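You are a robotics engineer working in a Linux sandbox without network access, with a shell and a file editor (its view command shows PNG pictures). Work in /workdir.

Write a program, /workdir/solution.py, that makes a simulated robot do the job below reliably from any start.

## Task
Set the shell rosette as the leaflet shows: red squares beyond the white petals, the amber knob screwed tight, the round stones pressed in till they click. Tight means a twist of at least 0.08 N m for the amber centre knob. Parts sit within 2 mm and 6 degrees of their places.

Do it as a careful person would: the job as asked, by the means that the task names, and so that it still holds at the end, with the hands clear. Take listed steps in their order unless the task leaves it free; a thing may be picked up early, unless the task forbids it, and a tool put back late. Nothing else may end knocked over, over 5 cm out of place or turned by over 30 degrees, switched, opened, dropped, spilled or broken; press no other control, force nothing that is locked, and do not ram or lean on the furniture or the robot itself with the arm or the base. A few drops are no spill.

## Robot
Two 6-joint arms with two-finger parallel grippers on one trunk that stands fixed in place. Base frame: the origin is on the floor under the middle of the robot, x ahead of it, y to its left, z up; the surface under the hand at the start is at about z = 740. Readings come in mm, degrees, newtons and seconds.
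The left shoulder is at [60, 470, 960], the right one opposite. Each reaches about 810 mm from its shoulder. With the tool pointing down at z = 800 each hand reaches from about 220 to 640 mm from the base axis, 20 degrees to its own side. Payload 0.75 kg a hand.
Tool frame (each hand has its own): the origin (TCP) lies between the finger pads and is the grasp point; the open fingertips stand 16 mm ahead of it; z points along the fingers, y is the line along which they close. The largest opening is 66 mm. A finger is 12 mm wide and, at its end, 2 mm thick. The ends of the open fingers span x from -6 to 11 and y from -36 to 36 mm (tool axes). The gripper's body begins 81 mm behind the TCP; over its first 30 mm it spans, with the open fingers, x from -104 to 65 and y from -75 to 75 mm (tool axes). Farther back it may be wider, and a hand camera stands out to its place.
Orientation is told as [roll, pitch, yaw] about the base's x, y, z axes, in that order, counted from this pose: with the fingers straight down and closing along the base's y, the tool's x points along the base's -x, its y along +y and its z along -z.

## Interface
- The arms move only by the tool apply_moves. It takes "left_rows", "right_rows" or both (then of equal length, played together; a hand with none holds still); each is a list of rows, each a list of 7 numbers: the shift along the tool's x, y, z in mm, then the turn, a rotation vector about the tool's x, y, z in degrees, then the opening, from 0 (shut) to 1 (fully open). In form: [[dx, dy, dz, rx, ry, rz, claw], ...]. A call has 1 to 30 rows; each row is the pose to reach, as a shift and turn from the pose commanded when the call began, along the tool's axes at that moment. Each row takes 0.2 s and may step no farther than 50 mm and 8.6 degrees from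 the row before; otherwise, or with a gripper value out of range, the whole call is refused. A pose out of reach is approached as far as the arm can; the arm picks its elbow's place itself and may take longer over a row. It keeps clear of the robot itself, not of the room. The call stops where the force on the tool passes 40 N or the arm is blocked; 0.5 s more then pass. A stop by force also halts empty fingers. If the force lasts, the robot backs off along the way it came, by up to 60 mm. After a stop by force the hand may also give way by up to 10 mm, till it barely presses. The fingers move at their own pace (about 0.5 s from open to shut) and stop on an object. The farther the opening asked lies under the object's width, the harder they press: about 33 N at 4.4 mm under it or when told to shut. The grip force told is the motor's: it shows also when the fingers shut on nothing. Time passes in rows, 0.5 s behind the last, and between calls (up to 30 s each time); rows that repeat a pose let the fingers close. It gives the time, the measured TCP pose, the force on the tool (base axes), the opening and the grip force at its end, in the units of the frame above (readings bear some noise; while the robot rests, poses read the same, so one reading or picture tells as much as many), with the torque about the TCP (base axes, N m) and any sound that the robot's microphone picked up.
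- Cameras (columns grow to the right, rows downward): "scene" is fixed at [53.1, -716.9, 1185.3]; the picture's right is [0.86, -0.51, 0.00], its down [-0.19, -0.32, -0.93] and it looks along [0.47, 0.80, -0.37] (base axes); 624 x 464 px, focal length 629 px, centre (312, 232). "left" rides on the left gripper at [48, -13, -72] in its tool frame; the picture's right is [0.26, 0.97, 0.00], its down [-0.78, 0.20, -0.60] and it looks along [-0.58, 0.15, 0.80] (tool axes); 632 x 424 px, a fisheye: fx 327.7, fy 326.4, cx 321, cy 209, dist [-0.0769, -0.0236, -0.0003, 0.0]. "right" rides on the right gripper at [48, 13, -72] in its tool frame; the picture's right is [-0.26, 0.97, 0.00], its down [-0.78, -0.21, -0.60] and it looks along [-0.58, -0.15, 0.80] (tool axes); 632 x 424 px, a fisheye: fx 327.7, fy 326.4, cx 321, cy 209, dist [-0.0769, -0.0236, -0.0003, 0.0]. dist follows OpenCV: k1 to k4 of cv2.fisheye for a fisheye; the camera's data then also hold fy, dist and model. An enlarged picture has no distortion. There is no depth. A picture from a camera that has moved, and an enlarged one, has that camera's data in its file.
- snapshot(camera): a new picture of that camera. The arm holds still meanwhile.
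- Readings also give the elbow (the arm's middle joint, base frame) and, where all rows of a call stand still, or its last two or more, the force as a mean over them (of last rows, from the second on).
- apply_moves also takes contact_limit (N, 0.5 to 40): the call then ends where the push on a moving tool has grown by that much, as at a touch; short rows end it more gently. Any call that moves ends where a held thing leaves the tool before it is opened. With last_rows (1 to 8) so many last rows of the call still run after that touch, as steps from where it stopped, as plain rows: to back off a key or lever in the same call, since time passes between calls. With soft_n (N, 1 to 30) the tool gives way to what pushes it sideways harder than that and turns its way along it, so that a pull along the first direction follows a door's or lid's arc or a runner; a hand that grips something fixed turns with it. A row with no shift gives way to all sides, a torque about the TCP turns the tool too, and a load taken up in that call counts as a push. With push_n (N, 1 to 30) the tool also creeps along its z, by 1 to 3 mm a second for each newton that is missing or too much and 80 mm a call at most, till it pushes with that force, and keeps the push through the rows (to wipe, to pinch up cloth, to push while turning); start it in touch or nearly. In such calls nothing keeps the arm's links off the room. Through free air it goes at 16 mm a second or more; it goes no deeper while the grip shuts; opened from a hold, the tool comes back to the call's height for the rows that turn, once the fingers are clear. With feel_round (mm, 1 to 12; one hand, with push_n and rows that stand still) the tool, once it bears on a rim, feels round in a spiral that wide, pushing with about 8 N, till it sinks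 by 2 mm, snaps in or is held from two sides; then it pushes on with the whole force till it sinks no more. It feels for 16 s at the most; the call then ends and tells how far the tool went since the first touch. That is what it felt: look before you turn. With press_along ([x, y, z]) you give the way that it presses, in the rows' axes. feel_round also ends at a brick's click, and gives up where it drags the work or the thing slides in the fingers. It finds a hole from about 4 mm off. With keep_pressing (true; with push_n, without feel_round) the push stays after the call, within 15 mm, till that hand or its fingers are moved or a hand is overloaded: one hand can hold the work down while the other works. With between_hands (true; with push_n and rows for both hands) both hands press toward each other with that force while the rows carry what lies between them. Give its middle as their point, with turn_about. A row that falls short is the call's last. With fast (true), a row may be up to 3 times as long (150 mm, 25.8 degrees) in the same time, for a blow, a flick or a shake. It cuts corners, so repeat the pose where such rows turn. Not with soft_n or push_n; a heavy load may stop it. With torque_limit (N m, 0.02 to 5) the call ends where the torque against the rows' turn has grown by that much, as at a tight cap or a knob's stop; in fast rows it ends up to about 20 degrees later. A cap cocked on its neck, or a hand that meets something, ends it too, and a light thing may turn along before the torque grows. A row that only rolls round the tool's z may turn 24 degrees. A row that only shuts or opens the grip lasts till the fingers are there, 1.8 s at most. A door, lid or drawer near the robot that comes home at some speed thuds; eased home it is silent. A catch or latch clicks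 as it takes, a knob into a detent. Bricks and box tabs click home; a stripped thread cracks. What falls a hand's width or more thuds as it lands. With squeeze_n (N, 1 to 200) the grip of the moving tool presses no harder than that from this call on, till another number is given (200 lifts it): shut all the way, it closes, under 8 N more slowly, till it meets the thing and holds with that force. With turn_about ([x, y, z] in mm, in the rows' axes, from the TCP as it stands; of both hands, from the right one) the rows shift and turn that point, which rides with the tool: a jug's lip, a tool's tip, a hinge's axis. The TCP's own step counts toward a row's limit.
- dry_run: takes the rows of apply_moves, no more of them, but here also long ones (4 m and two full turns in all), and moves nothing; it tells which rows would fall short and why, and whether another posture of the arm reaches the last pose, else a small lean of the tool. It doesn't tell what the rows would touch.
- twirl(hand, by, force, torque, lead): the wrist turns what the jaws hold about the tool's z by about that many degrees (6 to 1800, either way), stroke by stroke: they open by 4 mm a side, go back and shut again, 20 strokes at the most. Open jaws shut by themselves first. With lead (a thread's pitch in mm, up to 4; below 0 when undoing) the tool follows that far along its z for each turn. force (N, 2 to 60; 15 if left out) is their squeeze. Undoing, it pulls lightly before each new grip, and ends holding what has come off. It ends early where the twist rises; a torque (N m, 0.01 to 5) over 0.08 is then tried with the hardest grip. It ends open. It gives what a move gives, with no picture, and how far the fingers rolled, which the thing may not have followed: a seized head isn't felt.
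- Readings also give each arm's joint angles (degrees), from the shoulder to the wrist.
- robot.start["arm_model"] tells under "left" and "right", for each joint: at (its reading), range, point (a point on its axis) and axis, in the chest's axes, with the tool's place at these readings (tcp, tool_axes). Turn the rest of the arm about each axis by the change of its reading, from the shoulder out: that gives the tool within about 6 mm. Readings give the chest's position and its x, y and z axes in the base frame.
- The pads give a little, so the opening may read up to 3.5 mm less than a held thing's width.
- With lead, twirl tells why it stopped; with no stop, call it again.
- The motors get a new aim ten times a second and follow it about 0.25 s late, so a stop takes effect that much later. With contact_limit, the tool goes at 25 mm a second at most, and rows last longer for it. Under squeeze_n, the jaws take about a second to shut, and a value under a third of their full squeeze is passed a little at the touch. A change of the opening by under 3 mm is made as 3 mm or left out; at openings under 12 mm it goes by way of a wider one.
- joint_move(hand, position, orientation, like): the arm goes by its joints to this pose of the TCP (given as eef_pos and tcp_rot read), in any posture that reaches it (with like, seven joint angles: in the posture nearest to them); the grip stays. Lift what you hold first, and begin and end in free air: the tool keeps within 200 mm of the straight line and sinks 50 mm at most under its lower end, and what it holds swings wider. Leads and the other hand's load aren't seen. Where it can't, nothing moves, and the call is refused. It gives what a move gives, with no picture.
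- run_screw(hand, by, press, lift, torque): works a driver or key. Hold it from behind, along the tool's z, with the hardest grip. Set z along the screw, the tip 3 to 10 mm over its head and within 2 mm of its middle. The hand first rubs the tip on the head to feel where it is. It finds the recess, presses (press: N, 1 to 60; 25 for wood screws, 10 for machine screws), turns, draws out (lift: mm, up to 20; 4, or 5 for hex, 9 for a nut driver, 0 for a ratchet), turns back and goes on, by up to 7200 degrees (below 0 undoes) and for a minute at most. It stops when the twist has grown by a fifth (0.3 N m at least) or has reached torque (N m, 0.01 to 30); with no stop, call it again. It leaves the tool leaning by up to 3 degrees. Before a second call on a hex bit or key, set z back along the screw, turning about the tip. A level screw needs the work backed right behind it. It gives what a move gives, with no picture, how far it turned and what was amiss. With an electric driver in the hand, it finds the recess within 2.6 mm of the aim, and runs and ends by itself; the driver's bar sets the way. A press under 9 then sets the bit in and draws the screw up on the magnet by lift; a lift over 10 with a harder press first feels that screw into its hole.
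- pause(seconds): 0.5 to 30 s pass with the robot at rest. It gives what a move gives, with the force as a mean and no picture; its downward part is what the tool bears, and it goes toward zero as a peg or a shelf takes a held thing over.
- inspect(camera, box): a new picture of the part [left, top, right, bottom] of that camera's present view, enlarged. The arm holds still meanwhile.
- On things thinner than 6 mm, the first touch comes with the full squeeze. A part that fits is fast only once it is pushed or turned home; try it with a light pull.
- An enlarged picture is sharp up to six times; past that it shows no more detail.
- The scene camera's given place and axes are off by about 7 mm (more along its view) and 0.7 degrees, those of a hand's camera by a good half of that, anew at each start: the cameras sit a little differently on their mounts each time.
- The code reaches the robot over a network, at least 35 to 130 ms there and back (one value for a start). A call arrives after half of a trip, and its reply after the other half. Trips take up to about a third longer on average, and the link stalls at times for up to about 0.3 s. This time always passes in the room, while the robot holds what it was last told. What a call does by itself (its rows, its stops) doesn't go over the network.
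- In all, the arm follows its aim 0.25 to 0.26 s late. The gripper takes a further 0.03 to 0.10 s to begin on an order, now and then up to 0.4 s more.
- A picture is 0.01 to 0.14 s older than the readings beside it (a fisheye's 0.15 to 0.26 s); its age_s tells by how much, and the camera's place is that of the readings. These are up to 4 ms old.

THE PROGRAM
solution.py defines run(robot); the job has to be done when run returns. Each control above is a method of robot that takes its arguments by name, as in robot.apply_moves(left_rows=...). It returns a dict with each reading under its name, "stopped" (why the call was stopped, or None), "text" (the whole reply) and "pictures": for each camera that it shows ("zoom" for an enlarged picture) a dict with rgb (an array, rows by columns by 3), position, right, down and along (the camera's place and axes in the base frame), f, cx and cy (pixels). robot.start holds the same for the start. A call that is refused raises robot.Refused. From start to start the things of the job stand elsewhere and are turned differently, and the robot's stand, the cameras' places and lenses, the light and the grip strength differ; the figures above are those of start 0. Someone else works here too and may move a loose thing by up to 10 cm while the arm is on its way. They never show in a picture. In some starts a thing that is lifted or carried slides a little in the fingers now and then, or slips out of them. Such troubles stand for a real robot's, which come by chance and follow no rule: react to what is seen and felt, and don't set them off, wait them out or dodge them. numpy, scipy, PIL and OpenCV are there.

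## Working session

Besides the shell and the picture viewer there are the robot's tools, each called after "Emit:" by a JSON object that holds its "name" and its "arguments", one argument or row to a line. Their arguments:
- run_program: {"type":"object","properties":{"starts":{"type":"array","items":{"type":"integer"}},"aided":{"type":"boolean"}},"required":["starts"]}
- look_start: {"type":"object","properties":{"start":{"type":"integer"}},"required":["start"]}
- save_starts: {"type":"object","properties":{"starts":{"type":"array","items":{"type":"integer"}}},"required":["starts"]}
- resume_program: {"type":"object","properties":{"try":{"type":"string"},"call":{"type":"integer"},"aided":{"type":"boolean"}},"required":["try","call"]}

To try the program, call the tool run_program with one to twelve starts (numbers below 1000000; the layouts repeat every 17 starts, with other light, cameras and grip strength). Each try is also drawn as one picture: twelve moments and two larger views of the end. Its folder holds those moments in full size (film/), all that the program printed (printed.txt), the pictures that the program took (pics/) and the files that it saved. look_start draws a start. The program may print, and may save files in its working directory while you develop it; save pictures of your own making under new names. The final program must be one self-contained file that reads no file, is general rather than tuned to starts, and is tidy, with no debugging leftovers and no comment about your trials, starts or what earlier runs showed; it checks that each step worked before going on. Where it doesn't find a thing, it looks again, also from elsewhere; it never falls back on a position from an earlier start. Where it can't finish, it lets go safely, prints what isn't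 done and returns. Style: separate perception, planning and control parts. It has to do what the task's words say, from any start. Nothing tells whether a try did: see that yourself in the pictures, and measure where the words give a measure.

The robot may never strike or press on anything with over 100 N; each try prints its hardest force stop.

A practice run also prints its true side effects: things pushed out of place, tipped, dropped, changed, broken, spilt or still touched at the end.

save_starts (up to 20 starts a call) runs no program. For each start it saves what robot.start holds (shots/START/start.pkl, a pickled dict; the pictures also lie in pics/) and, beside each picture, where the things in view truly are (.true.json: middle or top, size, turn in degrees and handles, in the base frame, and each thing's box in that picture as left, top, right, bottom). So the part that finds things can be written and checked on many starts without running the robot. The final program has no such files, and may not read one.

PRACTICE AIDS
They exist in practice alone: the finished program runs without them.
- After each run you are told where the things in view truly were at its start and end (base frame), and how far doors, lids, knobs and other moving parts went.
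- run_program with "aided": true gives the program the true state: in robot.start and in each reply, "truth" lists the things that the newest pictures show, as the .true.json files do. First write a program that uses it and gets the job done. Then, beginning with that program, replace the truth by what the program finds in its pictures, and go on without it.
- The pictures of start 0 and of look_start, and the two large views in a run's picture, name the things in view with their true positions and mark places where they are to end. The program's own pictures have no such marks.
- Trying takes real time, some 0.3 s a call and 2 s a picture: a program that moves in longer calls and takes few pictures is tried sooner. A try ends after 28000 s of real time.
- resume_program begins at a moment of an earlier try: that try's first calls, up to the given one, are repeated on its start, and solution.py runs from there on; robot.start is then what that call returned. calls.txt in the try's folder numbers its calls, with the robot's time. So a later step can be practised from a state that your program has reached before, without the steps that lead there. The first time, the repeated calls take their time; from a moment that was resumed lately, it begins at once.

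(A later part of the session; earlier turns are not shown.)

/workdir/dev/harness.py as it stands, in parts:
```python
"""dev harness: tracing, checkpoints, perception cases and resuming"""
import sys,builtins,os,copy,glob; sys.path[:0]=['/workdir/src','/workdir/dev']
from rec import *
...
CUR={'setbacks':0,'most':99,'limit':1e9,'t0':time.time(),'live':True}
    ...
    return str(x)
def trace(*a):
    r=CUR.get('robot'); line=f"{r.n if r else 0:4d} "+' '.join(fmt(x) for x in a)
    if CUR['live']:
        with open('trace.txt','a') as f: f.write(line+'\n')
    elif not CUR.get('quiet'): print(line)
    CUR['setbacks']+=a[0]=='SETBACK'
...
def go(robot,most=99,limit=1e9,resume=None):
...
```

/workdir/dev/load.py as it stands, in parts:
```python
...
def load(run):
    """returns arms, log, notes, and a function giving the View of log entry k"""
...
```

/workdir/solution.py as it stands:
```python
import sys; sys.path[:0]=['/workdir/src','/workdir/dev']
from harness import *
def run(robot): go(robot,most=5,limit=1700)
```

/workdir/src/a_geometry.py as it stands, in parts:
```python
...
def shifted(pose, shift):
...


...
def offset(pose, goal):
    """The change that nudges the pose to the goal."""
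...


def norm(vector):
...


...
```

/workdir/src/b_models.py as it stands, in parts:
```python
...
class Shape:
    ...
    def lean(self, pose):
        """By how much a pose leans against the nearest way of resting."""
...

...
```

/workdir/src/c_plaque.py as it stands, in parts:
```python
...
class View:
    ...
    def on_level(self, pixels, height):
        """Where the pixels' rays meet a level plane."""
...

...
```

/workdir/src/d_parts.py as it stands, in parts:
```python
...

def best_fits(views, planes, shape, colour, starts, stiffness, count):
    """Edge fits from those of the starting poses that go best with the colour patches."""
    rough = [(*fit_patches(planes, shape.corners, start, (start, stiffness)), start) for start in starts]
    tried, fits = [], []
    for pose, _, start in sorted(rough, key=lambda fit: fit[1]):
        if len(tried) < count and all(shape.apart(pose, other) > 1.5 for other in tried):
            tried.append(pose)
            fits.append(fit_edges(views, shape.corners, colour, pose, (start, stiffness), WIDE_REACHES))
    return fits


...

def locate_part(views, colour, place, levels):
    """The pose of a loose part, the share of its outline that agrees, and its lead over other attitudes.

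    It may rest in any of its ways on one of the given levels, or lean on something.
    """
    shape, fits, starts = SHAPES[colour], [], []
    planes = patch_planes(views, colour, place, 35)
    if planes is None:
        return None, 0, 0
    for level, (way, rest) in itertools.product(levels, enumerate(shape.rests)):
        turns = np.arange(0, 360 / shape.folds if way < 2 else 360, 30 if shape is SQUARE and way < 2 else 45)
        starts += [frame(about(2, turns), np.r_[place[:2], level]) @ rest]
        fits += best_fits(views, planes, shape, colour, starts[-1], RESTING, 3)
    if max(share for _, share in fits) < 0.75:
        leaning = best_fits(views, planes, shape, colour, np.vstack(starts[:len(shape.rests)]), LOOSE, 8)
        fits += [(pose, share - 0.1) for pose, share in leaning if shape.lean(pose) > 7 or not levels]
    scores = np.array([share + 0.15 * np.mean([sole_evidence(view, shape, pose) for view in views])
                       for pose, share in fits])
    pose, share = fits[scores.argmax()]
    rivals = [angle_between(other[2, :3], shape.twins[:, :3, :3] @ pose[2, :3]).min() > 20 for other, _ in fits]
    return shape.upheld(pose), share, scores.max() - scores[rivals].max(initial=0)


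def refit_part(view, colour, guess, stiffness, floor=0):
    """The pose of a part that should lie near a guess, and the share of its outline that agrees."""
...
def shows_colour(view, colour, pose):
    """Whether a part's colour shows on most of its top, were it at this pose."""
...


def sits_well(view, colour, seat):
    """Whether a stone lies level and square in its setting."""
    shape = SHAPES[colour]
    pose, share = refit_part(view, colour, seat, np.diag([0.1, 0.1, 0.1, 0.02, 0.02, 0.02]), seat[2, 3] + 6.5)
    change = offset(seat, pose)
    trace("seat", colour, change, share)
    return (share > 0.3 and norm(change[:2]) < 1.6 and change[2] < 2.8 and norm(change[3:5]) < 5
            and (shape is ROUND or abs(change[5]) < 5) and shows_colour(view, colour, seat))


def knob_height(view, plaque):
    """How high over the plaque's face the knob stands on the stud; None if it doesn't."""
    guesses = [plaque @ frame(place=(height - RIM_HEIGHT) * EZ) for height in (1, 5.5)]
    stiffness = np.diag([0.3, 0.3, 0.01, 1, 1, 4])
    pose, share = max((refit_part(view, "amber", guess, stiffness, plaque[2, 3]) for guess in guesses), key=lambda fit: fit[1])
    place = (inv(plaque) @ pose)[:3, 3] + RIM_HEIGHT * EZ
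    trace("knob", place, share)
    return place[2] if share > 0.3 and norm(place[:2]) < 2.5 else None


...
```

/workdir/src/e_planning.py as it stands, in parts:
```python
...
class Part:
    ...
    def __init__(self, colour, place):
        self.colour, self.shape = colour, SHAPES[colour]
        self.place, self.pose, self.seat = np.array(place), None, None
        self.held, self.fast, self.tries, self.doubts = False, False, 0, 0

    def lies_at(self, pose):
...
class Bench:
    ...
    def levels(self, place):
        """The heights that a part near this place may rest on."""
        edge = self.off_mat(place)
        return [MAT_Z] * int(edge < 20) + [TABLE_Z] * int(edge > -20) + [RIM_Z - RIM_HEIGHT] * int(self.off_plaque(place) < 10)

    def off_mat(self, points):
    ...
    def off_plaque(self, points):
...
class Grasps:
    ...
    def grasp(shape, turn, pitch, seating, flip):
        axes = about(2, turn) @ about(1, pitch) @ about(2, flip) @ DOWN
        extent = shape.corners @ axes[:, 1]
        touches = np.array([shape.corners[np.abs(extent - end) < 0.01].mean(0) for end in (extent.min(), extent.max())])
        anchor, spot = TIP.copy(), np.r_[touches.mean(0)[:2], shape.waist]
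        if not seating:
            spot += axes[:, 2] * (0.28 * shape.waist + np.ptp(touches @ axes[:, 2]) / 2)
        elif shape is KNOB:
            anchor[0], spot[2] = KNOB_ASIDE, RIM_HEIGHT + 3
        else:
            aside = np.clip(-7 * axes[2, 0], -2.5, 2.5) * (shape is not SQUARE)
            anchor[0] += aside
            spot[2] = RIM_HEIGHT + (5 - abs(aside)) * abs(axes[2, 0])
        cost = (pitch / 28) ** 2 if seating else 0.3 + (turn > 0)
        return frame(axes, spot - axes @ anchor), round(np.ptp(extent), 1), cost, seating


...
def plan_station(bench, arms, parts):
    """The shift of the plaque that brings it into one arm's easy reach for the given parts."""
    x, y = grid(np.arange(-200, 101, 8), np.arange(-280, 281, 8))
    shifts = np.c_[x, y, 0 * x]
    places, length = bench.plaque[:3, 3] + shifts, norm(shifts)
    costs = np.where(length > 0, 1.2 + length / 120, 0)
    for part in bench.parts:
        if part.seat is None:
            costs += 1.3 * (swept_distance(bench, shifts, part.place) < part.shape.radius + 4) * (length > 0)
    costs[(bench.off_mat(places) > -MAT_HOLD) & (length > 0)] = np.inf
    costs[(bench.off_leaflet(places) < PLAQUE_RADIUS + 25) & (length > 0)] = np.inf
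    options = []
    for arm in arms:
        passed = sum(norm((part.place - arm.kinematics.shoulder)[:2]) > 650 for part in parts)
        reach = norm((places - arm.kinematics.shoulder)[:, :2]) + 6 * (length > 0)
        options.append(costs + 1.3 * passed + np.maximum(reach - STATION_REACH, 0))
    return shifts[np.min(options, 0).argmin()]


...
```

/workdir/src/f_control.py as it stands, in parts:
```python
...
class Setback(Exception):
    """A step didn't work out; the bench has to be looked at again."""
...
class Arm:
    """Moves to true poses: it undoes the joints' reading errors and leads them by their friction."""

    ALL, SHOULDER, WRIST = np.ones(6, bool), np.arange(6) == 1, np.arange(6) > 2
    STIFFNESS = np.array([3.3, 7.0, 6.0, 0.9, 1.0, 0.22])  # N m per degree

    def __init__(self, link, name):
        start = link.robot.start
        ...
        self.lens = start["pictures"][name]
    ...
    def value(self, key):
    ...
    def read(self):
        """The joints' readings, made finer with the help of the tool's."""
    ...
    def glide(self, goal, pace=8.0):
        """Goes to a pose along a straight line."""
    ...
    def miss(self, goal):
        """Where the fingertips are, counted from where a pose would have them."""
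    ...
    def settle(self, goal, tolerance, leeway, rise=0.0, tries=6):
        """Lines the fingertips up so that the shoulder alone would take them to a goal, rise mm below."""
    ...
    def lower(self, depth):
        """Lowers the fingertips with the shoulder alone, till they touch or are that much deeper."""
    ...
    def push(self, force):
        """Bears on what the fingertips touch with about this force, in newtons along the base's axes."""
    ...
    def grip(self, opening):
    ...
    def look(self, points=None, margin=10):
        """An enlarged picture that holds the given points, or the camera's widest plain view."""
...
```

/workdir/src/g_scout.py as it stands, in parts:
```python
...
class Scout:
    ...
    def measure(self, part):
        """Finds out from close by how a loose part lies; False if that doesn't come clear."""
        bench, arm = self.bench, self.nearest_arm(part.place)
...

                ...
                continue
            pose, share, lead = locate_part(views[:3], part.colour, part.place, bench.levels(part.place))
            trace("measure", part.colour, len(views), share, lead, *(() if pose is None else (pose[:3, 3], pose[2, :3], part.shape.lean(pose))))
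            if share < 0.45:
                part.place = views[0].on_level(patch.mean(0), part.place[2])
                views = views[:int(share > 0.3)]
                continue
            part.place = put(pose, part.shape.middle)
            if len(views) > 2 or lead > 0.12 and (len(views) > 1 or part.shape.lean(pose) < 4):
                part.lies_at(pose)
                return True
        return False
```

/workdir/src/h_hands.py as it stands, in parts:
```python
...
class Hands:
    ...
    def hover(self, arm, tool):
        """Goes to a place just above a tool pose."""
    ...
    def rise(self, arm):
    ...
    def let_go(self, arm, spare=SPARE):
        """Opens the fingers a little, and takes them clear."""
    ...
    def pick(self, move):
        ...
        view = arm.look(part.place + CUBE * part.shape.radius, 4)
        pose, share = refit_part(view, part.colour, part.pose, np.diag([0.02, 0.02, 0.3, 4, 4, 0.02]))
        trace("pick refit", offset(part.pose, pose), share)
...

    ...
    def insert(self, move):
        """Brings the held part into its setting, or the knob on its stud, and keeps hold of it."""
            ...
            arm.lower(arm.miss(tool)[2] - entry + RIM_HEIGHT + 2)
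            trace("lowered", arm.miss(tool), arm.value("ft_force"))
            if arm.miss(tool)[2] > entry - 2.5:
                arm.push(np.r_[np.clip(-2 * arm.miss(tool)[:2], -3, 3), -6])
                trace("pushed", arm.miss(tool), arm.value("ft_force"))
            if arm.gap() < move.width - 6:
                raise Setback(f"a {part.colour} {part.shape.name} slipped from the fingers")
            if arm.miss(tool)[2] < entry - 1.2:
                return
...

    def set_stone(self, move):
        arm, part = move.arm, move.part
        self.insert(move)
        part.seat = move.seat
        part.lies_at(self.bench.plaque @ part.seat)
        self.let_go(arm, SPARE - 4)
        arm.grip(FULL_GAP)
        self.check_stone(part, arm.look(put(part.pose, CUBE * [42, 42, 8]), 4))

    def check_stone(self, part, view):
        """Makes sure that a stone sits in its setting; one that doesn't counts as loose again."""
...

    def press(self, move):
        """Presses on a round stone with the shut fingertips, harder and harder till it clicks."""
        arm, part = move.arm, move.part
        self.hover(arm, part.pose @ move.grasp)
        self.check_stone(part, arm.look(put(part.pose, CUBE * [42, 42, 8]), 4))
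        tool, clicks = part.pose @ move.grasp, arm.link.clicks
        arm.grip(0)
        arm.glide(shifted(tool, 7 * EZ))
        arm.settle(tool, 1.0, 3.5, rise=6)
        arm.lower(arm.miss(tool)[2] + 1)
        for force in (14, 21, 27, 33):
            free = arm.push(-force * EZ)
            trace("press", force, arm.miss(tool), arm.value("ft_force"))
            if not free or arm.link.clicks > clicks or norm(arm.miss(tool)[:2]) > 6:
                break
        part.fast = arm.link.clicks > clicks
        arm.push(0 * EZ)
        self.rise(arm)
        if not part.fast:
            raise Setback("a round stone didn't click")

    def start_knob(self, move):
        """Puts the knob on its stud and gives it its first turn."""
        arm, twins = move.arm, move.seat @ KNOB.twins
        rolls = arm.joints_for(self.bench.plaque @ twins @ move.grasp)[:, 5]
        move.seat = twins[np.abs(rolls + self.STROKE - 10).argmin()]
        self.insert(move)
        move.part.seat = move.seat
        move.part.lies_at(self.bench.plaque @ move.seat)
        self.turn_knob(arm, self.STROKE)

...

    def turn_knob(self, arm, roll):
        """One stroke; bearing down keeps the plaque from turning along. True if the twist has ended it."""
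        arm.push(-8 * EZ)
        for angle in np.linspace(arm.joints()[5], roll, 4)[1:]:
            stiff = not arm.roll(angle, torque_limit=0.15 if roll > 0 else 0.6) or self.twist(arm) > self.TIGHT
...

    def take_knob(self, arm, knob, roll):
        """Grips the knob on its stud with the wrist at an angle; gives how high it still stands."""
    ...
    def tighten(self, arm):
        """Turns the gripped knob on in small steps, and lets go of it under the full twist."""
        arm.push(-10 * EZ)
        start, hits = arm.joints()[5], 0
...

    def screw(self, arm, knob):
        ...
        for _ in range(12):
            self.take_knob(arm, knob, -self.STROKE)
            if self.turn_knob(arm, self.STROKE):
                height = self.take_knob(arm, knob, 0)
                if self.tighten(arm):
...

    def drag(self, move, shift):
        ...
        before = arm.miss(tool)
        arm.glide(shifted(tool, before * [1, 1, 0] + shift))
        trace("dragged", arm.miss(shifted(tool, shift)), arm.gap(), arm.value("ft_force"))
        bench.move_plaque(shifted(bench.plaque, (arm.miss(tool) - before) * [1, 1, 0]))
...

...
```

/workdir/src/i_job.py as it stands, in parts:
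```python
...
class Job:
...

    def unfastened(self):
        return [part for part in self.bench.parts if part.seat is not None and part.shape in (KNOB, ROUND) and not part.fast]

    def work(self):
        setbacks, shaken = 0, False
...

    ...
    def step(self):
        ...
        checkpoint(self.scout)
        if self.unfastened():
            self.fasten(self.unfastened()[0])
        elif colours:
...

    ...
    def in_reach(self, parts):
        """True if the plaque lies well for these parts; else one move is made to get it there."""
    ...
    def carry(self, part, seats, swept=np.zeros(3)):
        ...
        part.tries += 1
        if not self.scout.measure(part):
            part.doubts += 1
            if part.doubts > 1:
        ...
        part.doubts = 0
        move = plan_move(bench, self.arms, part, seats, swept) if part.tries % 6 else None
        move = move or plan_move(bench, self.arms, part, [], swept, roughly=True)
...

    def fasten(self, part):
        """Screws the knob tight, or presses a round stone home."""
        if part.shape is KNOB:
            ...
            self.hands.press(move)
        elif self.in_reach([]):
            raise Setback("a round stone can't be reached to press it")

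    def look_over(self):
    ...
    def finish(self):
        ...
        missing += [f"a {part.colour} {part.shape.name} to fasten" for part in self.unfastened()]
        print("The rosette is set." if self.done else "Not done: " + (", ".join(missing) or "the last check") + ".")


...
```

```bash
cd /workdir; cat > dev/ed.py <<'E'
def sub(f,a,b):
    f='/workdir/src/'+[x for x in __import__('os').listdir('/workdir/src') if x.startswith(f+'_') and x.endswith('.py')][0]
    s=open(f).read(); assert s.count(a)==1,(f,s.count(a),a); open(f,'w').write(s.replace(a,b))
def between(f,a,z,b):
    f='/workdir/src/'+[x for x in __import__('os').listdir('/workdir/src') if x.startswith(f+'_') and x.endswith('.py')][0]
    s=open(f).read(); assert s.count(a)==1,(f,s.count(a),a); i=s.index(a); j=s.index(z,i) if z else len(s); open(f,'w').write(s[:i]+b+s[j:])
E
cd dev; python3 - <<'E'
from ed import *
sub('f','np.array([3.3, 7.0, 6.0, 0.9, 1.0, 0.22])','np.array([2.2, 4.6, 4.0, 0.6, 0.65, 0.2])')
# perception
between('d','def sits_well','def knob_height','''def sits_well(view, colour, seat):
    """Whether a stone lies level in its setting; only a square has room enough to lie turned in it."""
    shape = SHAPES[colour]
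    pose, share = refit_part(view, colour, seat, np.diag([0.1, 0.1, 0.1, 0.02, 0.02, 0.02]), seat[2, 3] + 6.5)
    change = offset(seat, pose)
    trace("seat", colour, change, share, seat)
    return (share > 0.3 and norm(change[:2]) < 1.8 and change[2] < 2.8 and norm(change[3:5]) < 5
            and (shape is not SQUARE or abs(change[5]) < 5) and shows_colour(view, colour, seat))


''')
sub('d','def best_fits(views, planes, shape, colour, starts, stiffness, count):','def best_fits(views, planes, shape, colour, starts, stiffness, count, floor):')
sub('d','(start, stiffness), WIDE_REACHES))','(start, stiffness), WIDE_REACHES, floor))')
sub('d','def locate_part(views, colour, place, levels):','def locate_part(views, colour, place, levels, floor):')
sub('d','''or lean on something.
''','''or lean on something. What lies
    lower than the floor may be hidden.
''')
sub('d','starts[-1], RESTING, 3)','starts[-1], RESTING, 3, floor)')
sub('d','LOOSE, 8)','LOOSE, 8, floor)')
sub('e','''        edge = self.off_mat(place)
        return [MAT_Z] * int(edge < 20) + [TABLE_Z] * int(edge > -20) + [RIM_Z - RIM_HEIGHT] * int(self.off_plaque(place) < 10)
''','''        edge, brim = self.off_mat(place), self.off_plaque(place)
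        return [MAT_Z] * int(edge < 20 and brim > -15) + [TABLE_Z] * int(edge > -20) + [RIM_Z - RIM_HEIGHT] * int(brim < 10)

    def floor(self, place):
        """The height up to which the settings' rims may hide a part near this place."""
        return (RIM_Z + 1.5) * (self.off_plaque(place) < -15)
''')
sub('e','spot[2] = RIM_HEIGHT + (5 - abs(aside))','spot[2] = RIM_HEIGHT + 0.8 + (5 - abs(aside))')
sub('e','[:, :2]) + 6 * (length > 0)','[:, :2]) + 10 * (length > 0)')
sub('e','self.held, self.fast, self.tries, self.doubts = False, False, 0, 0','self.held, self.fast = False, False\n        self.tries, self.doubts, self.presses = 0, 0, 0')
sub('g','''        """Finds out from close by how a loose part lies; False if that doesn't come clear."""''','''        """Finds out from close by how a loose part lies; False if it has to stay a guess, or unknown."""''')
sub('g','part.place, bench.levels(part.place))','part.place, bench.levels(part.place),\n                                            bench.floor(part.place))')
sub('g','''            part.place = put(pose, part.shape.middle)
            if len(views) > 2 or lead > 0.12 and (len(views) > 1 or part.shape.lean(pose) < 4):
                part.lies_at(pose)
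                return True
''','''            part.lies_at(pose)
            if len(views) > 2 or lead > 0.12 and (len(views) > 1 or part.shape.lean(pose) < 4):
                return True
''')
sub('g','''                part.place = views[0].on_level(patch.mean(0), part.place[2])
''','''                if part.pose is None:
                    part.place = views[0].on_level(patch.mean(0), part.place[2])
''')
sub('h','np.diag([0.02, 0.02, 0.3, 4, 4, 0.02]))','np.diag([0.02, 0.02, 0.3, 4, 4, 0.02]),\n                                 self.bench.floor(part.place))')
sub('h','''np.r_[np.clip(-2 * arm.miss(tool)[:2], -3, 3), -6]''','''np.r_[np.clip(-1.3 * arm.miss(tool)[:2], -2, 2), -4]''')
sub('h','if arm.miss(tool)[2] < entry - 1.2:','if arm.miss(tool)[2] < entry - 1.1:')
between('h','    def set_stone','    def check_stone','''    def set_stone(self, move):
        arm, part = move.arm, move.part
        clicks = arm.link.clicks
        self.insert(move)
        part.seat, part.fast, part.presses = move.seat, part.shape is ROUND and arm.link.clicks > clicks, 0
        part.lies_at(self.bench.plaque @ part.seat)
        self.let_go(arm, SPARE - 4)

''')
between('h','    def press(','    def start_knob','''    def press(self, move):
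        """Presses on a stone with the shut fingertips: a round one till it clicks, others lightly home."""
        arm, part = move.arm, move.part
        self.hover(arm, part.pose @ move.grasp)
        self.check_stone(part, arm.look(put(part.pose, CUBE * [42, 42, 8]), 4))
        clicks, snaps = arm.link.clicks, part.shape is ROUND
        part.presses += 1
        arm.grip(0)
        for aside in self.DITHER[part.presses::2]:
            tool = shifted(part.pose @ move.grasp, 1.5 * aside)
            arm.glide(shifted(tool, 7 * EZ))
            arm.settle(tool, 1.0, 3.5, rise=6)
            arm.lower(arm.miss(tool)[2] + 1)
            trace("touch", arm.miss(tool), arm.value("ft_force"))
            for force in (10, 16, 20 + 2 * part.presses) if snaps else (5,):
                free = arm.push(-force * EZ)
                trace("press", force, arm.miss(tool), arm.value("ft_force"))
                part.fast = arm.link.clicks > clicks if snaps else arm.miss(tool)[2] < 1.8
                if part.fast or not free or norm(arm.miss(tool)[:2]) > 5:
                    break
            if part.fast:
                break
            arm.push(0 * EZ)
        self.rise(arm)
        if not part.fast:
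            if part.presses > 1 and not snaps:
                part.seat, part.pose = None, None
            raise Setback(f"a {part.colour} {part.shape.name} doesn't go home")

''')
sub('h','''        arm.push(-8 * EZ)
''','''        arm.push(-force * EZ)
''')
sub('h','def turn_knob(self, arm, roll):','def turn_knob(self, arm, roll, force=5.5):')
sub('h','arm.push(-10 * EZ)','arm.push(-9 * EZ)')
sub('h','''            self.take_knob(arm, knob, -self.STROKE)
            if self.turn_knob(arm, self.STROKE):
''','''            height = self.take_knob(arm, knob, -self.STROKE)
            if self.turn_knob(arm, self.STROKE, 8 if height < 2.2 else 5.5):
''')
sub('h','''        arm.glide(shifted(tool, before * [1, 1, 0] + shift))
''','''        goal = shifted(tool, before * [1, 1, 0] + shift)
        if arm.glide(goal) and norm(arm.miss(goal)[:2]) > 3:
            arm.glide(shifted(goal, np.clip(-arm.miss(goal), -15, 15) * [1, 1, 0]))
        arm.push(0 * EZ)
''')
between('i','    def unfastened','    def work','''    def unfastened(self, most_presses=99):
        return [part for part in self.bench.parts if part.seat is not None and not part.fast and part.presses < most_presses]

''')
sub('i','''        if self.unfastened():
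            self.fasten(self.unfastened()[0])''','''        if self.unfastened(4):
            self.fasten(self.unfastened(4)[0])''')
sub('i','''        if not self.scout.measure(part):
            part.doubts''','''        sure = self.scout.measure(part)
        if part.pose is None:
            part.doubts''')
sub('i','if part.tries % 6 else None','if sure and part.tries % 6 else None')
sub('i','''or presses a round stone home''','''or presses a stone home''')
sub('i','''        elif self.in_reach([]):
            raise Setback("a round stone can't be reached to press it")''','''        elif self.in_reach([]):
            part.presses += 1
            raise Setback(f"a {part.colour} {part.shape.name} can't be reached to press it")''')
sub('i','''        print("The rosette is set." if self.done else''','''        print("The rosette is set." if self.done and not missing else''')
s=open('harness.py').read()
s=s.replace('''def trace(*a):
    r=CUR.get('robot');''','''def truth_near(p):
    r=CUR['robot']; T=[t for t in (r.log.get(r.n,(0,0,{}))[2].get('truth') or []) if 'middle' in t]
    t=min(T,key=lambda t:np.linalg.norm(np.array(t['middle'])[:2]-p[:2]),default=None)
    return '' if t is None or np.linalg.norm(np.array(t['middle'])[:2]-p[:2])>15 else f"TRUE z {t['middle'][2]}"
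def trace(*a):
    if a[0]=='seat': a=a[:-1]+(truth_near(a[-1][:3,3]) if CUR.get('robot') else '',)
    r=CUR.get('robot');''')
open('harness.py','w').write(s)
import pickle
log=pickle.load(open('/workdir/runs/024_start5/log.pkl','rb'))[0]; print(log[536][2].get('truth'))
E
```

```text
[{'name': 'round plaque', 'centre': [481.0, 135.0, 764.0], 'size': [210.0, 209.0, 29.0], 'yaw': -92.0, 'tilt': 0, 'foot_top_z': [750.0, 779.0]}, {'name': 'white shell petal', 'centre': [523.0, 134.0, 777.0], 'size': [40.0, 22.0, 15.0], 'yaw': -2.0, 'tilt': 0, 'foot_top_z': [770.0, 785.0]}, {'name': 'red square stone', 'centre': [519.0, -144.0, 757.0], 'size': [18.0, 18.0, 15.0], 'yaw': 9.0, 'tilt': 0, 'foot_top_z': [750.0, 765.0]}, {'name': 'pink shell petal', 'centre': [503.0, 171.0, 777.0], 'size': [40.0, 22.0, 15.0], 'yaw': 58.0, 'tilt': 0, 'foot_top_z': [770.0, 785.0]}, {'name': 'blue square stone', 'centre': [440.0, -73.0, 757.0], 'size': [18.0, 18.0, 15.0], 'yaw': 56.0, 'tilt': 0, 'foot_top_z': [750.0, 765.0]}, {'name': 'white shell petal', 'centre': [460.0, 173.0, 777.0], 'size': [40.0, 22.0, 15.0], 'yaw': 119.0, 'tilt': 0, 'foot_top_z': [770.0, 785.0]}, {'name': 'red square stone', 'centre': [399.0, -169.0, 757.0], 'size': [18.0, 18.0, 15.0], 'yaw': -30.0, 'tilt': 0, 'foot_top_z': [750.0, 765.0]}, {'name': 'pink shell petal', 'centre': [501.0, 98.0, 779.0], 'size': [40.0, 22.0, 15.0], 'yaw': -61.0, 'tilt': 5, 'foot_top_z': [770.0, 788.0]}, {'name': 'blue square stone', 'centre': [556.0, -64.0, 757.0], 'size': [18.0, 18.0, 15.0], 'yaw': -150.0, 'tilt': 0, 'foot_top_z': [750.0, 765.0]}, {'name': 'white shell petal', 'centre': [458.0, 98.0, 777.0], 'size': [40.0, 22.0, 15.0], 'yaw': -121.0, 'tilt': 0, 'foot_top_z': [770.0, 785.0]}, {'name': 'red square stone', 'centre': [555.0, -174.0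, 757.0], 'size': [18.0, 18.0, 15.0], 'yaw': 123.0, 'tilt': 0, 'foot_top_z': [750.0, 765.0]}, {'name': 'pink shell petal', 'centre': [438.0, 136.0, 777.0], 'size': [40.0, 22.0, 15.0], 'yaw': 179.0, 'tilt': 0, 'foot_top_z': [770.0, 785.0]}, {'name': 'blue square stone', 'centre': [460.0, -25.0, 757.0], 'size': [18.0, 18.0, 15.0], 'yaw': -28.0, 'tilt': 0, 'foot_top_z': [750.0, 765.0]}, {'name': 'teal round stone', 'centre': [265.0, 299.0, 747.0], 'size': [21.0, 21.0, 15.0], 'yaw': 27.0, 'tilt': 0, 'foot_top_z': [740.0, 755.0]}, {'name': 'teal round stone', 'centre': [267.0, 217.0, 747.0], 'size': [21.0, 21.0, 15.0], 'yaw': 124.0, 'tilt': 0, 'foot_top_z': [740.0, 755.0]}, {'name': 'teal round stone', 'centre': [268.0, 171.0, 751.0], 'size': [21.0, 21.0, 15.0], 'yaw': 178.0, 'tilt': 34, 'foot_top_z': [738.0, 765.0]}]
```

```bash
cd /workdir/dev; python3 - <<'E'
from ed import *
s=open('harness.py').read()
i=s.index('def truth_near'); j=s.index("    r=CUR.get('robot'); line")
s=s[:i]+'''def truth_near(p):
    r=CUR['robot']; T=[t for t in (r.log.get(r.n,(0,0,{}))[2].get('truth') or []) if 'plaque' not in t['name']]
    d=lambda t:np.linalg.norm(np.array(t['centre'])[:2]-p[:2]); t=min(T,key=d,default=None)
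    return '' if t is None or d(t)>15 else f"TRUE z {t['centre'][2]:.0f} tilt {t['tilt']}"
def trace(*a):
    if a[0] in('seat','touch','press','lowered','pushed'): a=a[:-1]+(truth_near(a[-1][:3,3]) if CUR.get('robot') else '',)
'''+s[j:]
open('harness.py','w').write(s)
sub('h','trace("touch", arm.miss(tool), arm.value("ft_force"))','trace("touch", arm.miss(tool), arm.value("ft_force")[2], tool)')
sub('h','trace("press", force, arm.miss(tool), arm.value("ft_force"))','trace("press", force, arm.miss(tool), arm.value("ft_force")[2], tool)')
sub('h','trace("lowered", arm.miss(tool), arm.value("ft_force"))','trace("lowered", arm.miss(tool), arm.value("ft_force")[2], tool)')
sub('h','trace("pushed", arm.miss(tool), arm.value("ft_force"))','trace("pushed", arm.miss(tool), arm.value("ft_force")[2], tool)')
E
cat > full.py <<'E'
import sys; sys.path[:0]=['/workdir/src','/workdir/dev']
from harness import *
def run(robot): go(robot,most=8,limit=2400)
E
cp full.py ../solution.py; python3 -c "import harness"; rm -rf ../runs/023_start5/ck/[0-9][0-9][0-9][0-9].pkl
```

```text
(no output)
```

Emit:
{"name": "run_program", "arguments": {
  "starts": [0,8,14,12],
  "aided": true
}}

```text
start 0: the program ran to its end; ended at 892 s after 415 calls; force stops 0; side effects: none; picture: runs/025_start0/film.png
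truly, at the start (base frame, mm): round plaque middle [480.0, 35.0, 764.0], turned -91.0 degrees; white shell petal middle [447.0, 304.0, 757.0], turned 28.0 degrees; red square stone middle [499.0, -203.0, 757.0], turned 156.0 degrees; pink shell petal middle [375.0, 183.0, 757.0], turned 178.0 degrees; blue square stone middle [390.0, -97.0, 757.0], turned -70.0 degrees; white shell petal middle [358.0, 278.0, 757.0], turned -176.0 degrees; red square stone middle [383.0, -266.0, 757.0], turned -121.0 degrees; pink shell petal middle [551.0, 190.0, 757.0], turned -59.0 degrees; blue square stone middle [553.0, -134.0, 757.0], turned -77.0 degrees; white shell petal middle [581.0, 249.0, 757.0], turned 47.0 degrees; red square stone middle [516.0, -313.0, 747.0], turned -7.0 degrees; pink shell petal middle [435.0, 211.0, 757.0], turned -24.0 degrees; blue square stone middle [462.0, -116.0, 757.0], turned 70.0 degrees; teal round stone middle [324.0, 237.0, 757.0], turned -94.0 degrees; teal round stone middle [321.0, 150.0, 757.0], turned -91.0 degrees; teal round stone middle [289.0, 108.0, 757.0], turned 10.0 degrees
truly, at the end (base frame, mm): round plaque middle [430.0, 76.0, 764.0], turned -88.0 degrees; white shell petal middle [460.0, 296.0, 757.0], turned 13.0 degrees; red square stone middle [498.0, -202.0, 757.0], turned 156.0 degrees; pink shell petal middle [375.0, 184.0, 757.0], turned 178.0 degrees; blue square stone middle [389.0, -96.0, 757.0], turned -70.0 degrees; white shell petal middle [374.0, 273.0, 757.0], turned -172.0 degrees; red square stone middle [383.0, -265.0, 757.0], turned -121.0 degrees; pink shell petal middle [551.0, 190.0, 757.0], turned -59.0 degrees; white shell petal middle [580.0, 250.0, 757.0], turned 47.0 degrees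; red square stone middle [516.0, -313.0, 747.0], turned -7.0 degrees; pink shell petal middle [434.0, 211.0, 757.0], turned -24.0 degrees; blue square stone middle [461.0, -115.0, 757.0], turned 70.0 degrees; teal round stone middle [323.0, 237.0, 757.0], turned -94.0 degrees; teal round stone middle [320.0, 150.0, 757.0], turned -90.0 degrees; teal round stone middle [288.0, 109.0, 757.0], turned 10.0 degrees; teal round stone middle [282.0, 2.0, 757.0], turned 172.0 degrees
Setback: the fingers don't get down round their aim.
Setback: the fingers don't get down round their aim.
Setback: the fingers don't get down round their aim.
Setback: the fingers don't get down round their aim.
Setback: the fingers don't get down round their aim.
Setback: the fingers don't get down round their aim.
Setback: the fingers don't get down round their aim.
Setback: the fingers don't get down round their aim.
Setback: the arm was stopped on its way.
enough
real 613

start 8: the program ran to its end; ended at 1051 s after 506 calls; force stops 1, the hardest at 40 N; side effects: none; picture: runs/025_start8/film.png
truly, at the start (base frame, mm): round plaque middle [526.0, 67.0, 764.0], turned -85.0 degrees; white shell petal middle [482.0, 367.0, 757.0], turned -73.0 degrees; red square stone middle [567.0, -198.0, 757.0], turned 70.0 degrees; pink shell petal middle [420.0, 238.0, 757.0], turned -5.0 degrees; blue square stone middle [419.0, -156.0, 757.0], turned 109.0 degrees; white shell petal middle [363.0, 296.0, 757.0], turned -172.0 degrees; red square stone middle [478.0, -170.0, 757.0], turned 8.0 degrees; pink shell petal middle [641.0, 250.0, 751.0], turned 97.0 degrees; blue square stone middle [610.0, -86.0, 757.0], turned 149.0 degrees; white shell petal middle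 [542.0, 409.0, 747.0], turned 0.0 degrees; red square stone middle [610.0, -200.0, 757.0], turned 133.0 degrees; pink shell petal middle [491.0, 267.0, 757.0], turned 6.0 degrees; blue square stone middle [523.0, -114.0, 757.0], turned -86.0 degrees; teal round stone middle [331.0, 240.0, 757.0], turned 78.0 degrees; teal round stone middle [322.0, 192.0, 757.0], turned -2.0 degrees; teal round stone middle [362.0, 108.0, 757.0], turned -85.0 degrees
truly, at the end (base frame, mm): round plaque middle [474.0, 113.0, 764.0], turned -85.0 degrees; white shell petal middle [456.0, 74.0, 777.0], turned -114.0 degrees; red square stone middle [566.0, -198.0, 757.0], turned 70.0 degrees; pink shell petal middle [420.0, 239.0, 757.0], turned -5.0 degrees; blue square stone middle [419.0, -156.0, 757.0], turned 109.0 degrees; white shell petal middle [367.0, 287.0, 757.0], turned -174.0 degrees; red square stone middle [477.0, -170.0, 757.0], turned 8.0 degrees; pink shell petal middle [642.0, 251.0, 751.0], turned 99.0 degrees; blue square stone middle [609.0, -85.0, 757.0], turned 149.0 degrees; white shell petal middle [562.0, 406.0, 747.0], turned 9.0 degrees; red square stone middle [610.0, -200.0, 757.0], turned 133.0 degrees; pink shell petal middle [491.0, 267.0, 757.0], turned 6.0 degrees; blue square stone middle [522.0, -113.0, 757.0], turned -86.0 degrees; teal round stone middle [330.0, 241.0, 757.0], turned 78.0 degrees; teal round stone middle [322.0, 193.0, 757.0], turned -2.0 degrees; teal round stone middle [359.0, 109.0, 757.0], turned -82.0 degrees
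Setback: the fingers don't get down round their aim.
Setback: the fingers don't get down round their aim.
Setback: the fingers don't get down round their aim.
Setback: the arm was stopped on its way.
Setback: the fingers don't get down round their aim.
Setback: the fingers don't get down round their aim.
Setback: the fingers don't get down round their aim.
Setback: the fingers don't get down round their aim.
Setback: the fingers don't get down round their aim.
enough
real 754

start 14: the program ran to its end; ended at 810 s after 385 calls; force stops 0; side effects: none; picture: runs/025_start14/film.png
truly, at the start (base frame, mm): round plaque middle [530.0, 77.0, 764.0], turned -90.0 degrees; white shell petal middle [516.0, 356.0, 757.0], turned 76.0 degrees; red square stone middle [510.0, -168.0, 757.0], turned -84.0 degrees; pink shell petal middle [440.0, 257.0, 757.0], turned -10.0 degrees; blue square stone middle [403.0, -81.0, 757.0], turned 116.0 degrees; white shell petal middle [440.0, 332.0, 757.0], turned 10.0 degrees; red square stone middle [460.0, -198.0, 757.0], turned 117.0 degrees; pink shell petal middle [659.0, 247.0, 754.0], turned -38.0 degrees; blue square stone middle [623.0, -93.0, 757.0], turned -134.0 degrees; white shell petal middle [603.0, 309.0, 757.0], turned -39.0 degrees; red square stone middle [628.0, -255.0, 749.0], turned 37.0 degrees; pink shell petal middle [515.0, 257.0, 757.0], turned 175.0 degrees; blue square stone middle [561.0, -146.0, 757.0], turned 174.0 degrees; teal round stone middle [352.0, 272.0, 757.0], turned 26.0 degrees; teal round stone middle [351.0, 206.0, 757.0], turned 15.0 degrees; teal round stone middle [346.0, 148.0, 757.0], turned 24.0 degrees
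truly, at the end (base frame, mm): round plaque middle [495.0, 111.0, 764.0], turned -89.0 degrees; white shell petal middle [538.0, 349.0, 757.0], turned 66.0 degrees; red square stone middle [510.0, -168.0, 757.0], turned -84.0 degrees; pink shell petal middle [440.0, 257.0, 757.0], turned -10.0 degrees; blue square stone middle [403.0, -81.0, 757.0], turned 116.0 degrees; white shell petal middle [440.0, 330.0, 757.0], turned 0.0 degrees; red square stone middle [460.0, -198.0, 757.0], turned 117.0 degrees; pink shell petal middle [660.0, 247.0, 754.0], turned -38.0 degrees; blue square stone middle [623.0, -93.0, 757.0], turned -134.0 degrees; white shell petal middle [603.0, 309.0, 757.0], turned -39.0 degrees; red square stone middle [628.0, -255.0, 749.0], turned 37.0 degrees; pink shell petal middle [515.0, 257.0, 757.0], turned 175.0 degrees; blue square stone middle [561.0, -146.0, 757.0], turned 174.0 degrees; teal round stone middle [352.0, 272.0, 757.0], turned 26.0 degrees; teal round stone middle [351.0, 206.0, 757.0], turned 15.0 degrees; teal round stone middle [346.0, 148.0, 757.0], turned 24.0 degrees
Setback: the fingers don't get down round their aim.
Setback: the fingers don't get down round their aim.
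Setback: the fingers don't get down round their aim.
Setback: the arm was stopped on its way.
Setback: the fingers don't get down round their aim.
Setback: the fingers don't get down round their aim.
Setback: the arm was stopped on its way.
Setback: the fingers don't get down round their aim.
Setback: the fingers don't get down round their aim.
enough
real 545

start 12: the program ran to its end; ended at 3380 s after 1810 calls; force stops 0; side effects: none; picture: runs/025_start12/film.png
truly, at the start (base frame, mm): round plaque middle [580.0, -23.0, 764.0], turned -90.0 degrees; white shell petal middle [510.0, 286.0, 757.0], turned -62.0 degrees; red square stone middle [529.0, -249.0, 757.0], turned 49.0 degrees; pink shell petal middle [475.0, 159.0, 757.0], turned -135.0 degrees; blue square stone middle [490.0, -203.0, 757.0], turned -105.0 degrees; white shell petal middle [476.0, 225.0, 757.0], turned -20.0 degrees; red square stone middle [490.0, -268.0, 757.0], turned -98.0 degrees; pink shell petal middle [624.0, 170.0, 757.0], turned 82.0 degrees; blue square stone middle [660.0, -191.0, 757.0], turned 52.0 degrees; white shell petal middle [632.0, 284.0, 757.0], turned 64.0 degrees; red square stone middle [678.0, -275.0, 757.0], turned 155.0 degrees; pink shell petal middle [556.0, 209.0, 757.0], turned -50.0 degrees; blue square stone middle [587.0, -218.0, 757.0], turned -79.0 degrees; teal round stone middle [367.0, 189.0, 747.0], turned 174.0 degrees; teal round stone middle [390.0, 106.0, 757.0], turned 0.0 degrees; teal round stone middle [412.0, 52.0, 757.0], turned -64.0 degrees
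truly, at the end (base frame, mm): round plaque middle [474.0, 87.0, 764.0], turned -90.0 degrees; white shell petal middle [510.0, 286.0, 757.0], turned -62.0 degrees; red square stone middle [529.0, -249.0, 757.0], turned 49.0 degrees; pink shell petal middle [579.0, 255.0, 757.0], turned 150.0 degrees; blue square stone middle [490.0, -203.0, 757.0], turned -105.0 degrees; white shell petal middle [476.0, 225.0, 757.0], turned -20.0 degrees; red square stone middle [490.0, -268.0, 757.0], turned -98.0 degrees; pink shell petal middle [624.0, 170.0, 757.0], turned 82.0 degrees; blue square stone middle [660.0, -191.0, 757.0], turned 52.0 degrees; white shell petal middle [632.0, 284.0, 757.0], turned 64.0 degrees; red square stone middle [678.0, -275.0, 757.0], turned 155.0 degrees; pink shell petal middle [511.0, 200.0, 757.0], turned -32.0 degrees; blue square stone middle [587.0, -218.0, 757.0], turned -80.0 degrees; teal round stone middle [367.0, 189.0, 747.0], turned 174.0 degrees; teal round stone middle [407.0, 212.0, 757.0], turned 11.0 degrees; teal round stone middle [407.0, 248.0, 757.0], turned -44.0 degrees
Setback: a amber knob slipped from the fingers.
Setback: a amber knob slipped from the fingers.
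Setback: a amber knob slipped from the fingers.
Setback: a amber knob slipped from the fingers.
Setback: a amber knob slipped from the fingers.
enough
real 2405
```

```bash
cd /workdir/runs; grep -v stock 025_start0/trace.txt | awk '$1>270' | head -60 | cut -c1-120; echo; grep -v "stock" 025_start12/trace.txt | grep "====\|SETBACK\|plan\|station" | head -50 | cut -c1-100
```

```text
 273 unsettled [16.7 -1.9 0.0] -2.95
 279 unsettled [16.3 -1.0 0.0] 3.69
 279 SETBACK the fingers don't get down round their aim
 283 found plaque [0.1 1.3 0.0 0.0 0.0 -0.1]
 283 ==== white [443.3 307.8 757.7] 0 3
 285 measure white 1 0.88 0.32 [444.9 307.1 750.4] [0.0 0.0 1.0] 0.01
 285 plan left True tilt 0.01 0.00
 287 pick refit [-0.5 -0.7 0.9 -0.0 -0.0 0.2] 0.89
 290 unsettled [18.0 -9.6 0.0] -3.37
 296 unsettled [13.9 -5.6 0.0] 2.76
 296 SETBACK the fingers don't get down round their aim
 300 found plaque [-0.3 -0.4 0.0 0.0 0.0 0.1]
 300 ==== white [578.7 254.0 757.7] 0 3
 302 measure white 1 0.77 0.11 [578.7 253.8 750.4] [0.0 0.0 1.0] 0.02
 305 measure white 2 0.92 0.24 [576.3 253.4 750.3] [-0.0 -0.0 1.0] 0.02
 305 plan left True tilt 0.02 0.00
 307 pick refit [0.0 0.0 0.4 0.0 0.0 -0.1] 0.94
 310 unsettled [20.2 -8.1 0.0] 0.35
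 316 unsettled [17.2 -7.0 0.0] 12.75
 316 SETBACK the fingers don't get down round their aim
 320 found plaque [-1.1 0.0 0.0 0.0 0.0 0.0]
 320 ==== white [352.9 281.5 757.0] 1 3
 322 measure white 1 0.87 0.05 [363.1 283.4 764.7] [-0.0 0.0 -1.0] 0.04
 325 measure white 2 0.81 0.14 [363.8 282.2 751.1] [-0.0 0.0 1.0] 0.01
 325 plan left True tilt 0.01 0.00
 327 pick refit [-0.1 0.6 0.5 -0.0 0.0 -0.7] 0.91
 330 unsettled [14.0 -9.1 0.0] -0.15
 336 unsettled [13.8 -9.1 0.0] 8.20
 336 SETBACK the fingers don't get down round their aim
 340 found plaque [1.9 -0.7 0.0 0.0 0.0 -0.1]
 340 ==== white [444.4 306.4 758.0] 1 3
 342 measure white 1 0.85 0.29 [454.6 301.6 750.4] [0.0 -0.0 1.0] 0.03
 342 plan left True tilt 0.03 0.00
 344 pick refit [0.1 -0.8 1.0 -0.0 -0.0 0.4] 0.87
 347 unsettled [31.2 -14.2 0.0] 35.55
 353 unsettled [27.9 -13.4 0.0] 22.57
 353 SETBACK the fingers don't get down round their aim
 355 found plaque [-1.3 0.5 0.0 0.0 0.0 0.1]
 355 ==== white [576.4 253.4 757.4] 1 3
 357 measure white 1 0.78 0.13 [578.6 253.2 750.4] [0.0 0.0 1.0] 0.04
 357 plan left True tilt 0.04 0.00
 360 pick refit [-2.3 0.0 0.4 0.0 0.0 -0.5] 0.94
 363 unsettled [38.2 -16.1 0.0] 71.07
 369 unsettled [39.7 -13.3 0.0] 86.18
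 369 SETBACK the fingers don't get down round their aim
 371 found plaque [-0.0 0.3 0.0 0.0 0.0 0.0]
 371 ==== white [363.8 282.8 758.4] 2 3
 373 measure white 1 0.68 0.05 [367.1 279.9 750.6] [0.0 0.0 1.0] 0.02
 375 measure white 2 0.79 0.16 [367.0 278.2 751.1] [0.0 0.0 1.0] 0.01
 375 plan left True tilt 0.01 0.00
 378 pick refit [1.4 0.4 0.6 -0.0 0.0 -0.0] 0.90
 381 unsettled [30.2 -17.4 0.0] 15.41
 387 unsettled [29.1 -19.1 0.0] 10.39
 387 SETBACK the fingers don't get down round their aim
 391 found plaque [0.8 -1.1 0.0 0.0 0.0 -0.2]
 391 ==== white [454.7 300.8 758.1] 2 3
 393 measure white 1 0.71 0.14 [454.0 300.5 750.5] [0.0 -0.0 1.0] 0.04
 393 plan left True tilt 0.04 0.00
 395 pick refit [0.2 0.5 0.7 -0.0 -0.0 -0.8] 0.91
 398 unsettled [31.2 -15.0 0.0] 1.51

  92 station [-104.0 112.0 0.0]
  92 ==== teal [416.1 47.7 757.7] 0 0
  97 plan left False tilt 0.01 0.00
 110 station [-104.0 112.0 0.0]
 110 ==== pink [478.8 152.9 757.7] 0 0
 115 plan left False tilt 0.04 0.00
 127 station [-104.0 112.0 0.0]
 127 ==== teal [394.2 102.5 757.7] 0 0
 129 plan left False tilt 0.01 0.00
 144 station [-104.0 112.0 0.0]
 144 ==== drag [-104.0 112.0 0.0] right 35.00
 161 ==== amber [439.9 -210.6 764.1] 0 1
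 163 plan right False tilt 0.00 0.00
 176 ==== amber [417.3 -214.6 764.1] 1 1
 178 plan right False tilt 0.00 0.00
 190 ==== amber [417.1 -214.2 763.3] 2 1
 194 plan right False tilt 0.00 0.00
 206 ==== amber [418.0 -215.2 763.4] 3 1
 208 plan right False tilt 0.00 0.00
 220 ==== amber [417.9 -214.3 763.4] 4 1
 222 plan right False tilt 0.00 0.00
 234 ==== amber [419.2 -214.9 763.4] 5 1
 236 plan right False tilt 0.00 0.00
 248 ==== amber [417.1 -215.4 763.8] 6 1
 250 plan right False tilt 0.00 0.00
 263 ==== amber [416.8 -214.9 763.4] 7 1
 265 plan right False tilt 0.00 0.00
 279 ==== amber [417.4 -215.0 763.5] 8 1
 281 plan right False tilt 0.00 0.00
 295 ==== amber [416.8 -212.6 763.3] 9 1
 297 plan right False tilt 0.00 0.00
 314 ==== amber [417.7 -215.6 763.4] 10 1
 316 plan right False tilt 0.00 0.00
 328 ==== amber [418.0 -213.6 763.1] 11 1
 330 plan right False tilt 0.00 0.00
 345 ==== amber [418.0 -215.6 763.4] 12 1
 347 plan right False tilt 0.00 0.00
 360 ==== amber [417.6 -213.3 763.4] 13 1
 362 plan right False tilt 0.00 0.00
 378 ==== amber [418.0 -215.2 763.4] 14 1
 380 plan right False tilt 0.00 0.00
 394 ==== amber [419.6 -212.7 763.4] 15 1
 396 plan right False tilt 0.00 0.00
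 409 ==== amber [417.5 -213.9 763.2] 16 1
 413 plan right False tilt 0.00 0.00
 425 ==== amber [417.9 -214.2 763.4] 17 1
 427 plan right False tilt 0.00 0.00
 439 ==== amber [418.3 -214.7 763.5] 18 1
 441 plan right False tilt 0.00 0.00
 453 ==== amber [417.9 -215.0 763.5] 19 1
```

```bash
cd /workdir/runs; grep -v stock 025_start0/trace.txt | awk '$1>235 && $1<274' | cut -c1-120; python3 - <<'E'
import pickle,numpy as np
log=pickle.load(open('025_start0/log.pkl','rb'))[0]
for n in range(248,276):
    name,kw,r=log[n]
    if name!='inspect': print(n,name,len(kw.get('left_rows',[])),r['left_joint angles'],r['left_eef_pos'],(r['stopped'] or '')[:50],[k for k in r if not k.startswith(('left','right','chest')) and k not in('text','time','stopped','truth','pictures','heard')])
print(log[272][2]['text'][:1500])
E
```

```text
 237 plaque [-2.0 2.3 0.4 -0.2 0.1 0.4]
 237 knob [-0.1 0.1 1.8] 0.57
 238 settled 0 [-0.6 0.1 0.0] 0.22
 244 unsettled [-1.3 0.4 0.0] -2.26
 245 shut 26.50 27.84 [-1.4 1.4 -2.5]
 247 stroke -52.31 80.00 26.50 [0.5 -0.6 7.2] [434.6 73.7 794.3]
 248 stroke 51.31 80.00 26.50 [0.7 -2.3 9.7] [428.6 70.1 793.7]
 249 !! None stopped in row 13 (left hand): the torque grew by the amount asked; the commanded pose is 
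 249 stroke 136.31 -180.00 26.60 [0.7 -1.6 1.9] [425.8 74.4 792.9]
 256 plaque [-5.3 2.4 0.4 0.2 0.3 0.3]
 256 knob [0.1 -0.1 0.8] 0.48
 258 settled 1 [-0.4 0.5 0.0] 0.53
 259 settled 1 [-0.4 0.5 0.0] -1.02
 260 shut 26.30 27.84 [-0.1 0.9 -1.1]
 262 tighten 1.05 320.00 26.30
 263 tighten 3.70 440.00 26.50
 265 ==== white [353.0 281.3 757.7] 0 3
 267 measure white 1 0.82 0.20 [352.3 280.0 764.9] [-0.0 -0.0 -1.0] 0.01
 267 plan left False tilt 40.01 41.00
 270 pick refit [0.6 1.5 -1.2 -0.0 0.0 -0.1] 0.87
 273 unsettled [16.7 -1.9 0.0] -2.95
248 apply_moves 15 [47.2, 49.3, 0.0, 63.8, 0.4, 66.5, -51.0] [428.6, 70.1, 793.7]  []
249 apply_moves 15 [47.1, 49.2, 0.0, 64.1, 0.4, 67.5, -136.0] [425.8, 74.4, 792.9] stopped in row 13 (left hand): the torque grew by  ['stopped in row 13 (left hand)']
250 apply_moves 2 [47.1, 49.2, 0.0, 64.1, 0.4, 67.5, -135.9] [425.8, 74.4, 792.9]  []
251 apply_moves 4 [47.1, 49.2, 0.0, 64.1, 0.4, 67.5, -135.5] [425.7, 74.4, 792.9]  []
252 apply_moves 7 [47.2, 47.6, 0.0, 62.8, 0.5, 70.7, -135.1] [425.1, 73.7, 814.0]  []
253 joint_move 0 [47.2, 47.6, 0.0, 62.8, 0.4, 70.7, -135.1] [425.2, 73.6, 814.2]  []
254 apply_moves 29 [46.8, 47.6, 0.0, 61.5, 0.5, 70.2, -16.7] [433.9, 69.9, 820.5]  []
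255 apply_moves 5 [46.7, 47.6, 0.0, 61.5, 0.6, 70.2, 0.5] [434.6, 70.2, 820.8]  []
257 apply_moves 4 [46.9, 47.2, 0.0, 64.6, 0.7, 67.7, 0.3] [427.6, 73.1, 809.5]  []
258 apply_moves 2 [47.0, 47.0, 0.0, 65.0, 0.2, 67.1, 0.4] [428.9, 73.6, 809.6]  []
259 apply_moves 6 [47.0, 48.3, 0.0, 65.2, 0.1, 65.8, 0.8] [428.7, 73.9, 796.0]  []
260 apply_moves 4 [47.0, 48.4, 0.0, 65.0, 0.1, 66.0, 0.7] [429.2, 74.0, 795.9]  []
261 apply_moves 5 [47.0, 48.3, 0.0, 65.3, 0.1, 65.7, 0.8] [429.2, 74.0, 795.8]  []
262 apply_moves 2 [47.0, 48.2, 0.0, 65.3, 0.1, 65.7, -0.7] [429.1, 74.1, 795.8]  []
263 apply_moves 2 [47.0, 48.3, 0.0, 65.3, 0.1, 65.8, -3.4] [428.9, 74.3, 795.5]  []
264 apply_moves 4 [47.0, 48.2, 0.0, 65.3, 0.1, 65.8, -3.4] [428.9, 74.3, 795.6]  []
265 apply_moves 10 [47.1, 43.2, 0.0, 69.5, -0.2, 63.3, -1.4] [428.2, 75.3, 822.8]  []
266 apply_moves 16 [20.4, 32.3, 0.0, 102.8, 21.9, 65.9, -94.1] [374.2, 280.8, 792.5]  []
268 apply_moves 19 [15.9, 20.0, 0.0, 129.3, 69.8, 46.2, -21.1] [349.8, 246.6, 819.5]  []
269 apply_moves 14 [13.5, 22.3, 0.0, 143.1, 109.8, 36.1, 17.7] [348.8, 286.9, 778.6]  []
271 apply_moves 3 [13.0, 25.6, 0.0, 142.4, 112.5, 36.6, 14.3] [350.5, 289.7, 764.0]  []
272 apply_moves 4 [13.0, 25.6, 0.0, 142.3, 120.9, 38.0, 7.0] [367.9, 290.6, 770.5]  []
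273 apply_moves 2 [13.0, 25.6, 0.0, 142.3, 120.4, 38.0, 6.9] [367.3, 290.3, 770.6]  []
274 apply_moves 4 [13.0, 27.9, 0.0, 141.9, 124.0, 40.3, 3.5] [371.3, 288.3, 764.6]  []
275 apply_moves 2 [13.0, 27.5, 0.0, 141.9, 123.3, 39.5, 4.6] [370.5, 289.1, 764.6]  []
time: 653.5
left_eef_pos: [367.9, 290.6, 770.5]
left_tcp_rot: [-7.6, 44.6, 108.2]
left_ft_force: [-1.0, 0.5, -2.4]
left_moment: [0.25, 0.12, 0.0]
left_finger_gap: 49.0
left_grasp_force: 0.3
left_joint angles: [13.0, 25.6, 0.0, 142.3, 120.9, 38.0, 7.0]
left_elbow: [238.9, 429.0, 1205.1]
right_eef_pos: [286.5, -471.7, 934.2]
right_tcp_rot: [5.0, -1.4, 6.9]
right_ft_force: [-0.2, -0.9, 0.6]
right_moment: [0.0, 0.0, 0.01]
right_finger_gap: 66.1
right_grasp_force: 0.1
right_joint angles: [-5.0, -19.9, 0.0, 135.4, 5.7, 64.3, -14.4]
right_elbow: [13.9, -465.7, 1261.8]
left joints allow a turn about the tool's z of: [180.0, -170.0]
chest position: [0.2, -0.1, 960.0]
chest axes: [[1.0, 0.0, 0.0], [0.0, 1.0, 0.0], [0.0, 0.0, 1.0]]
```

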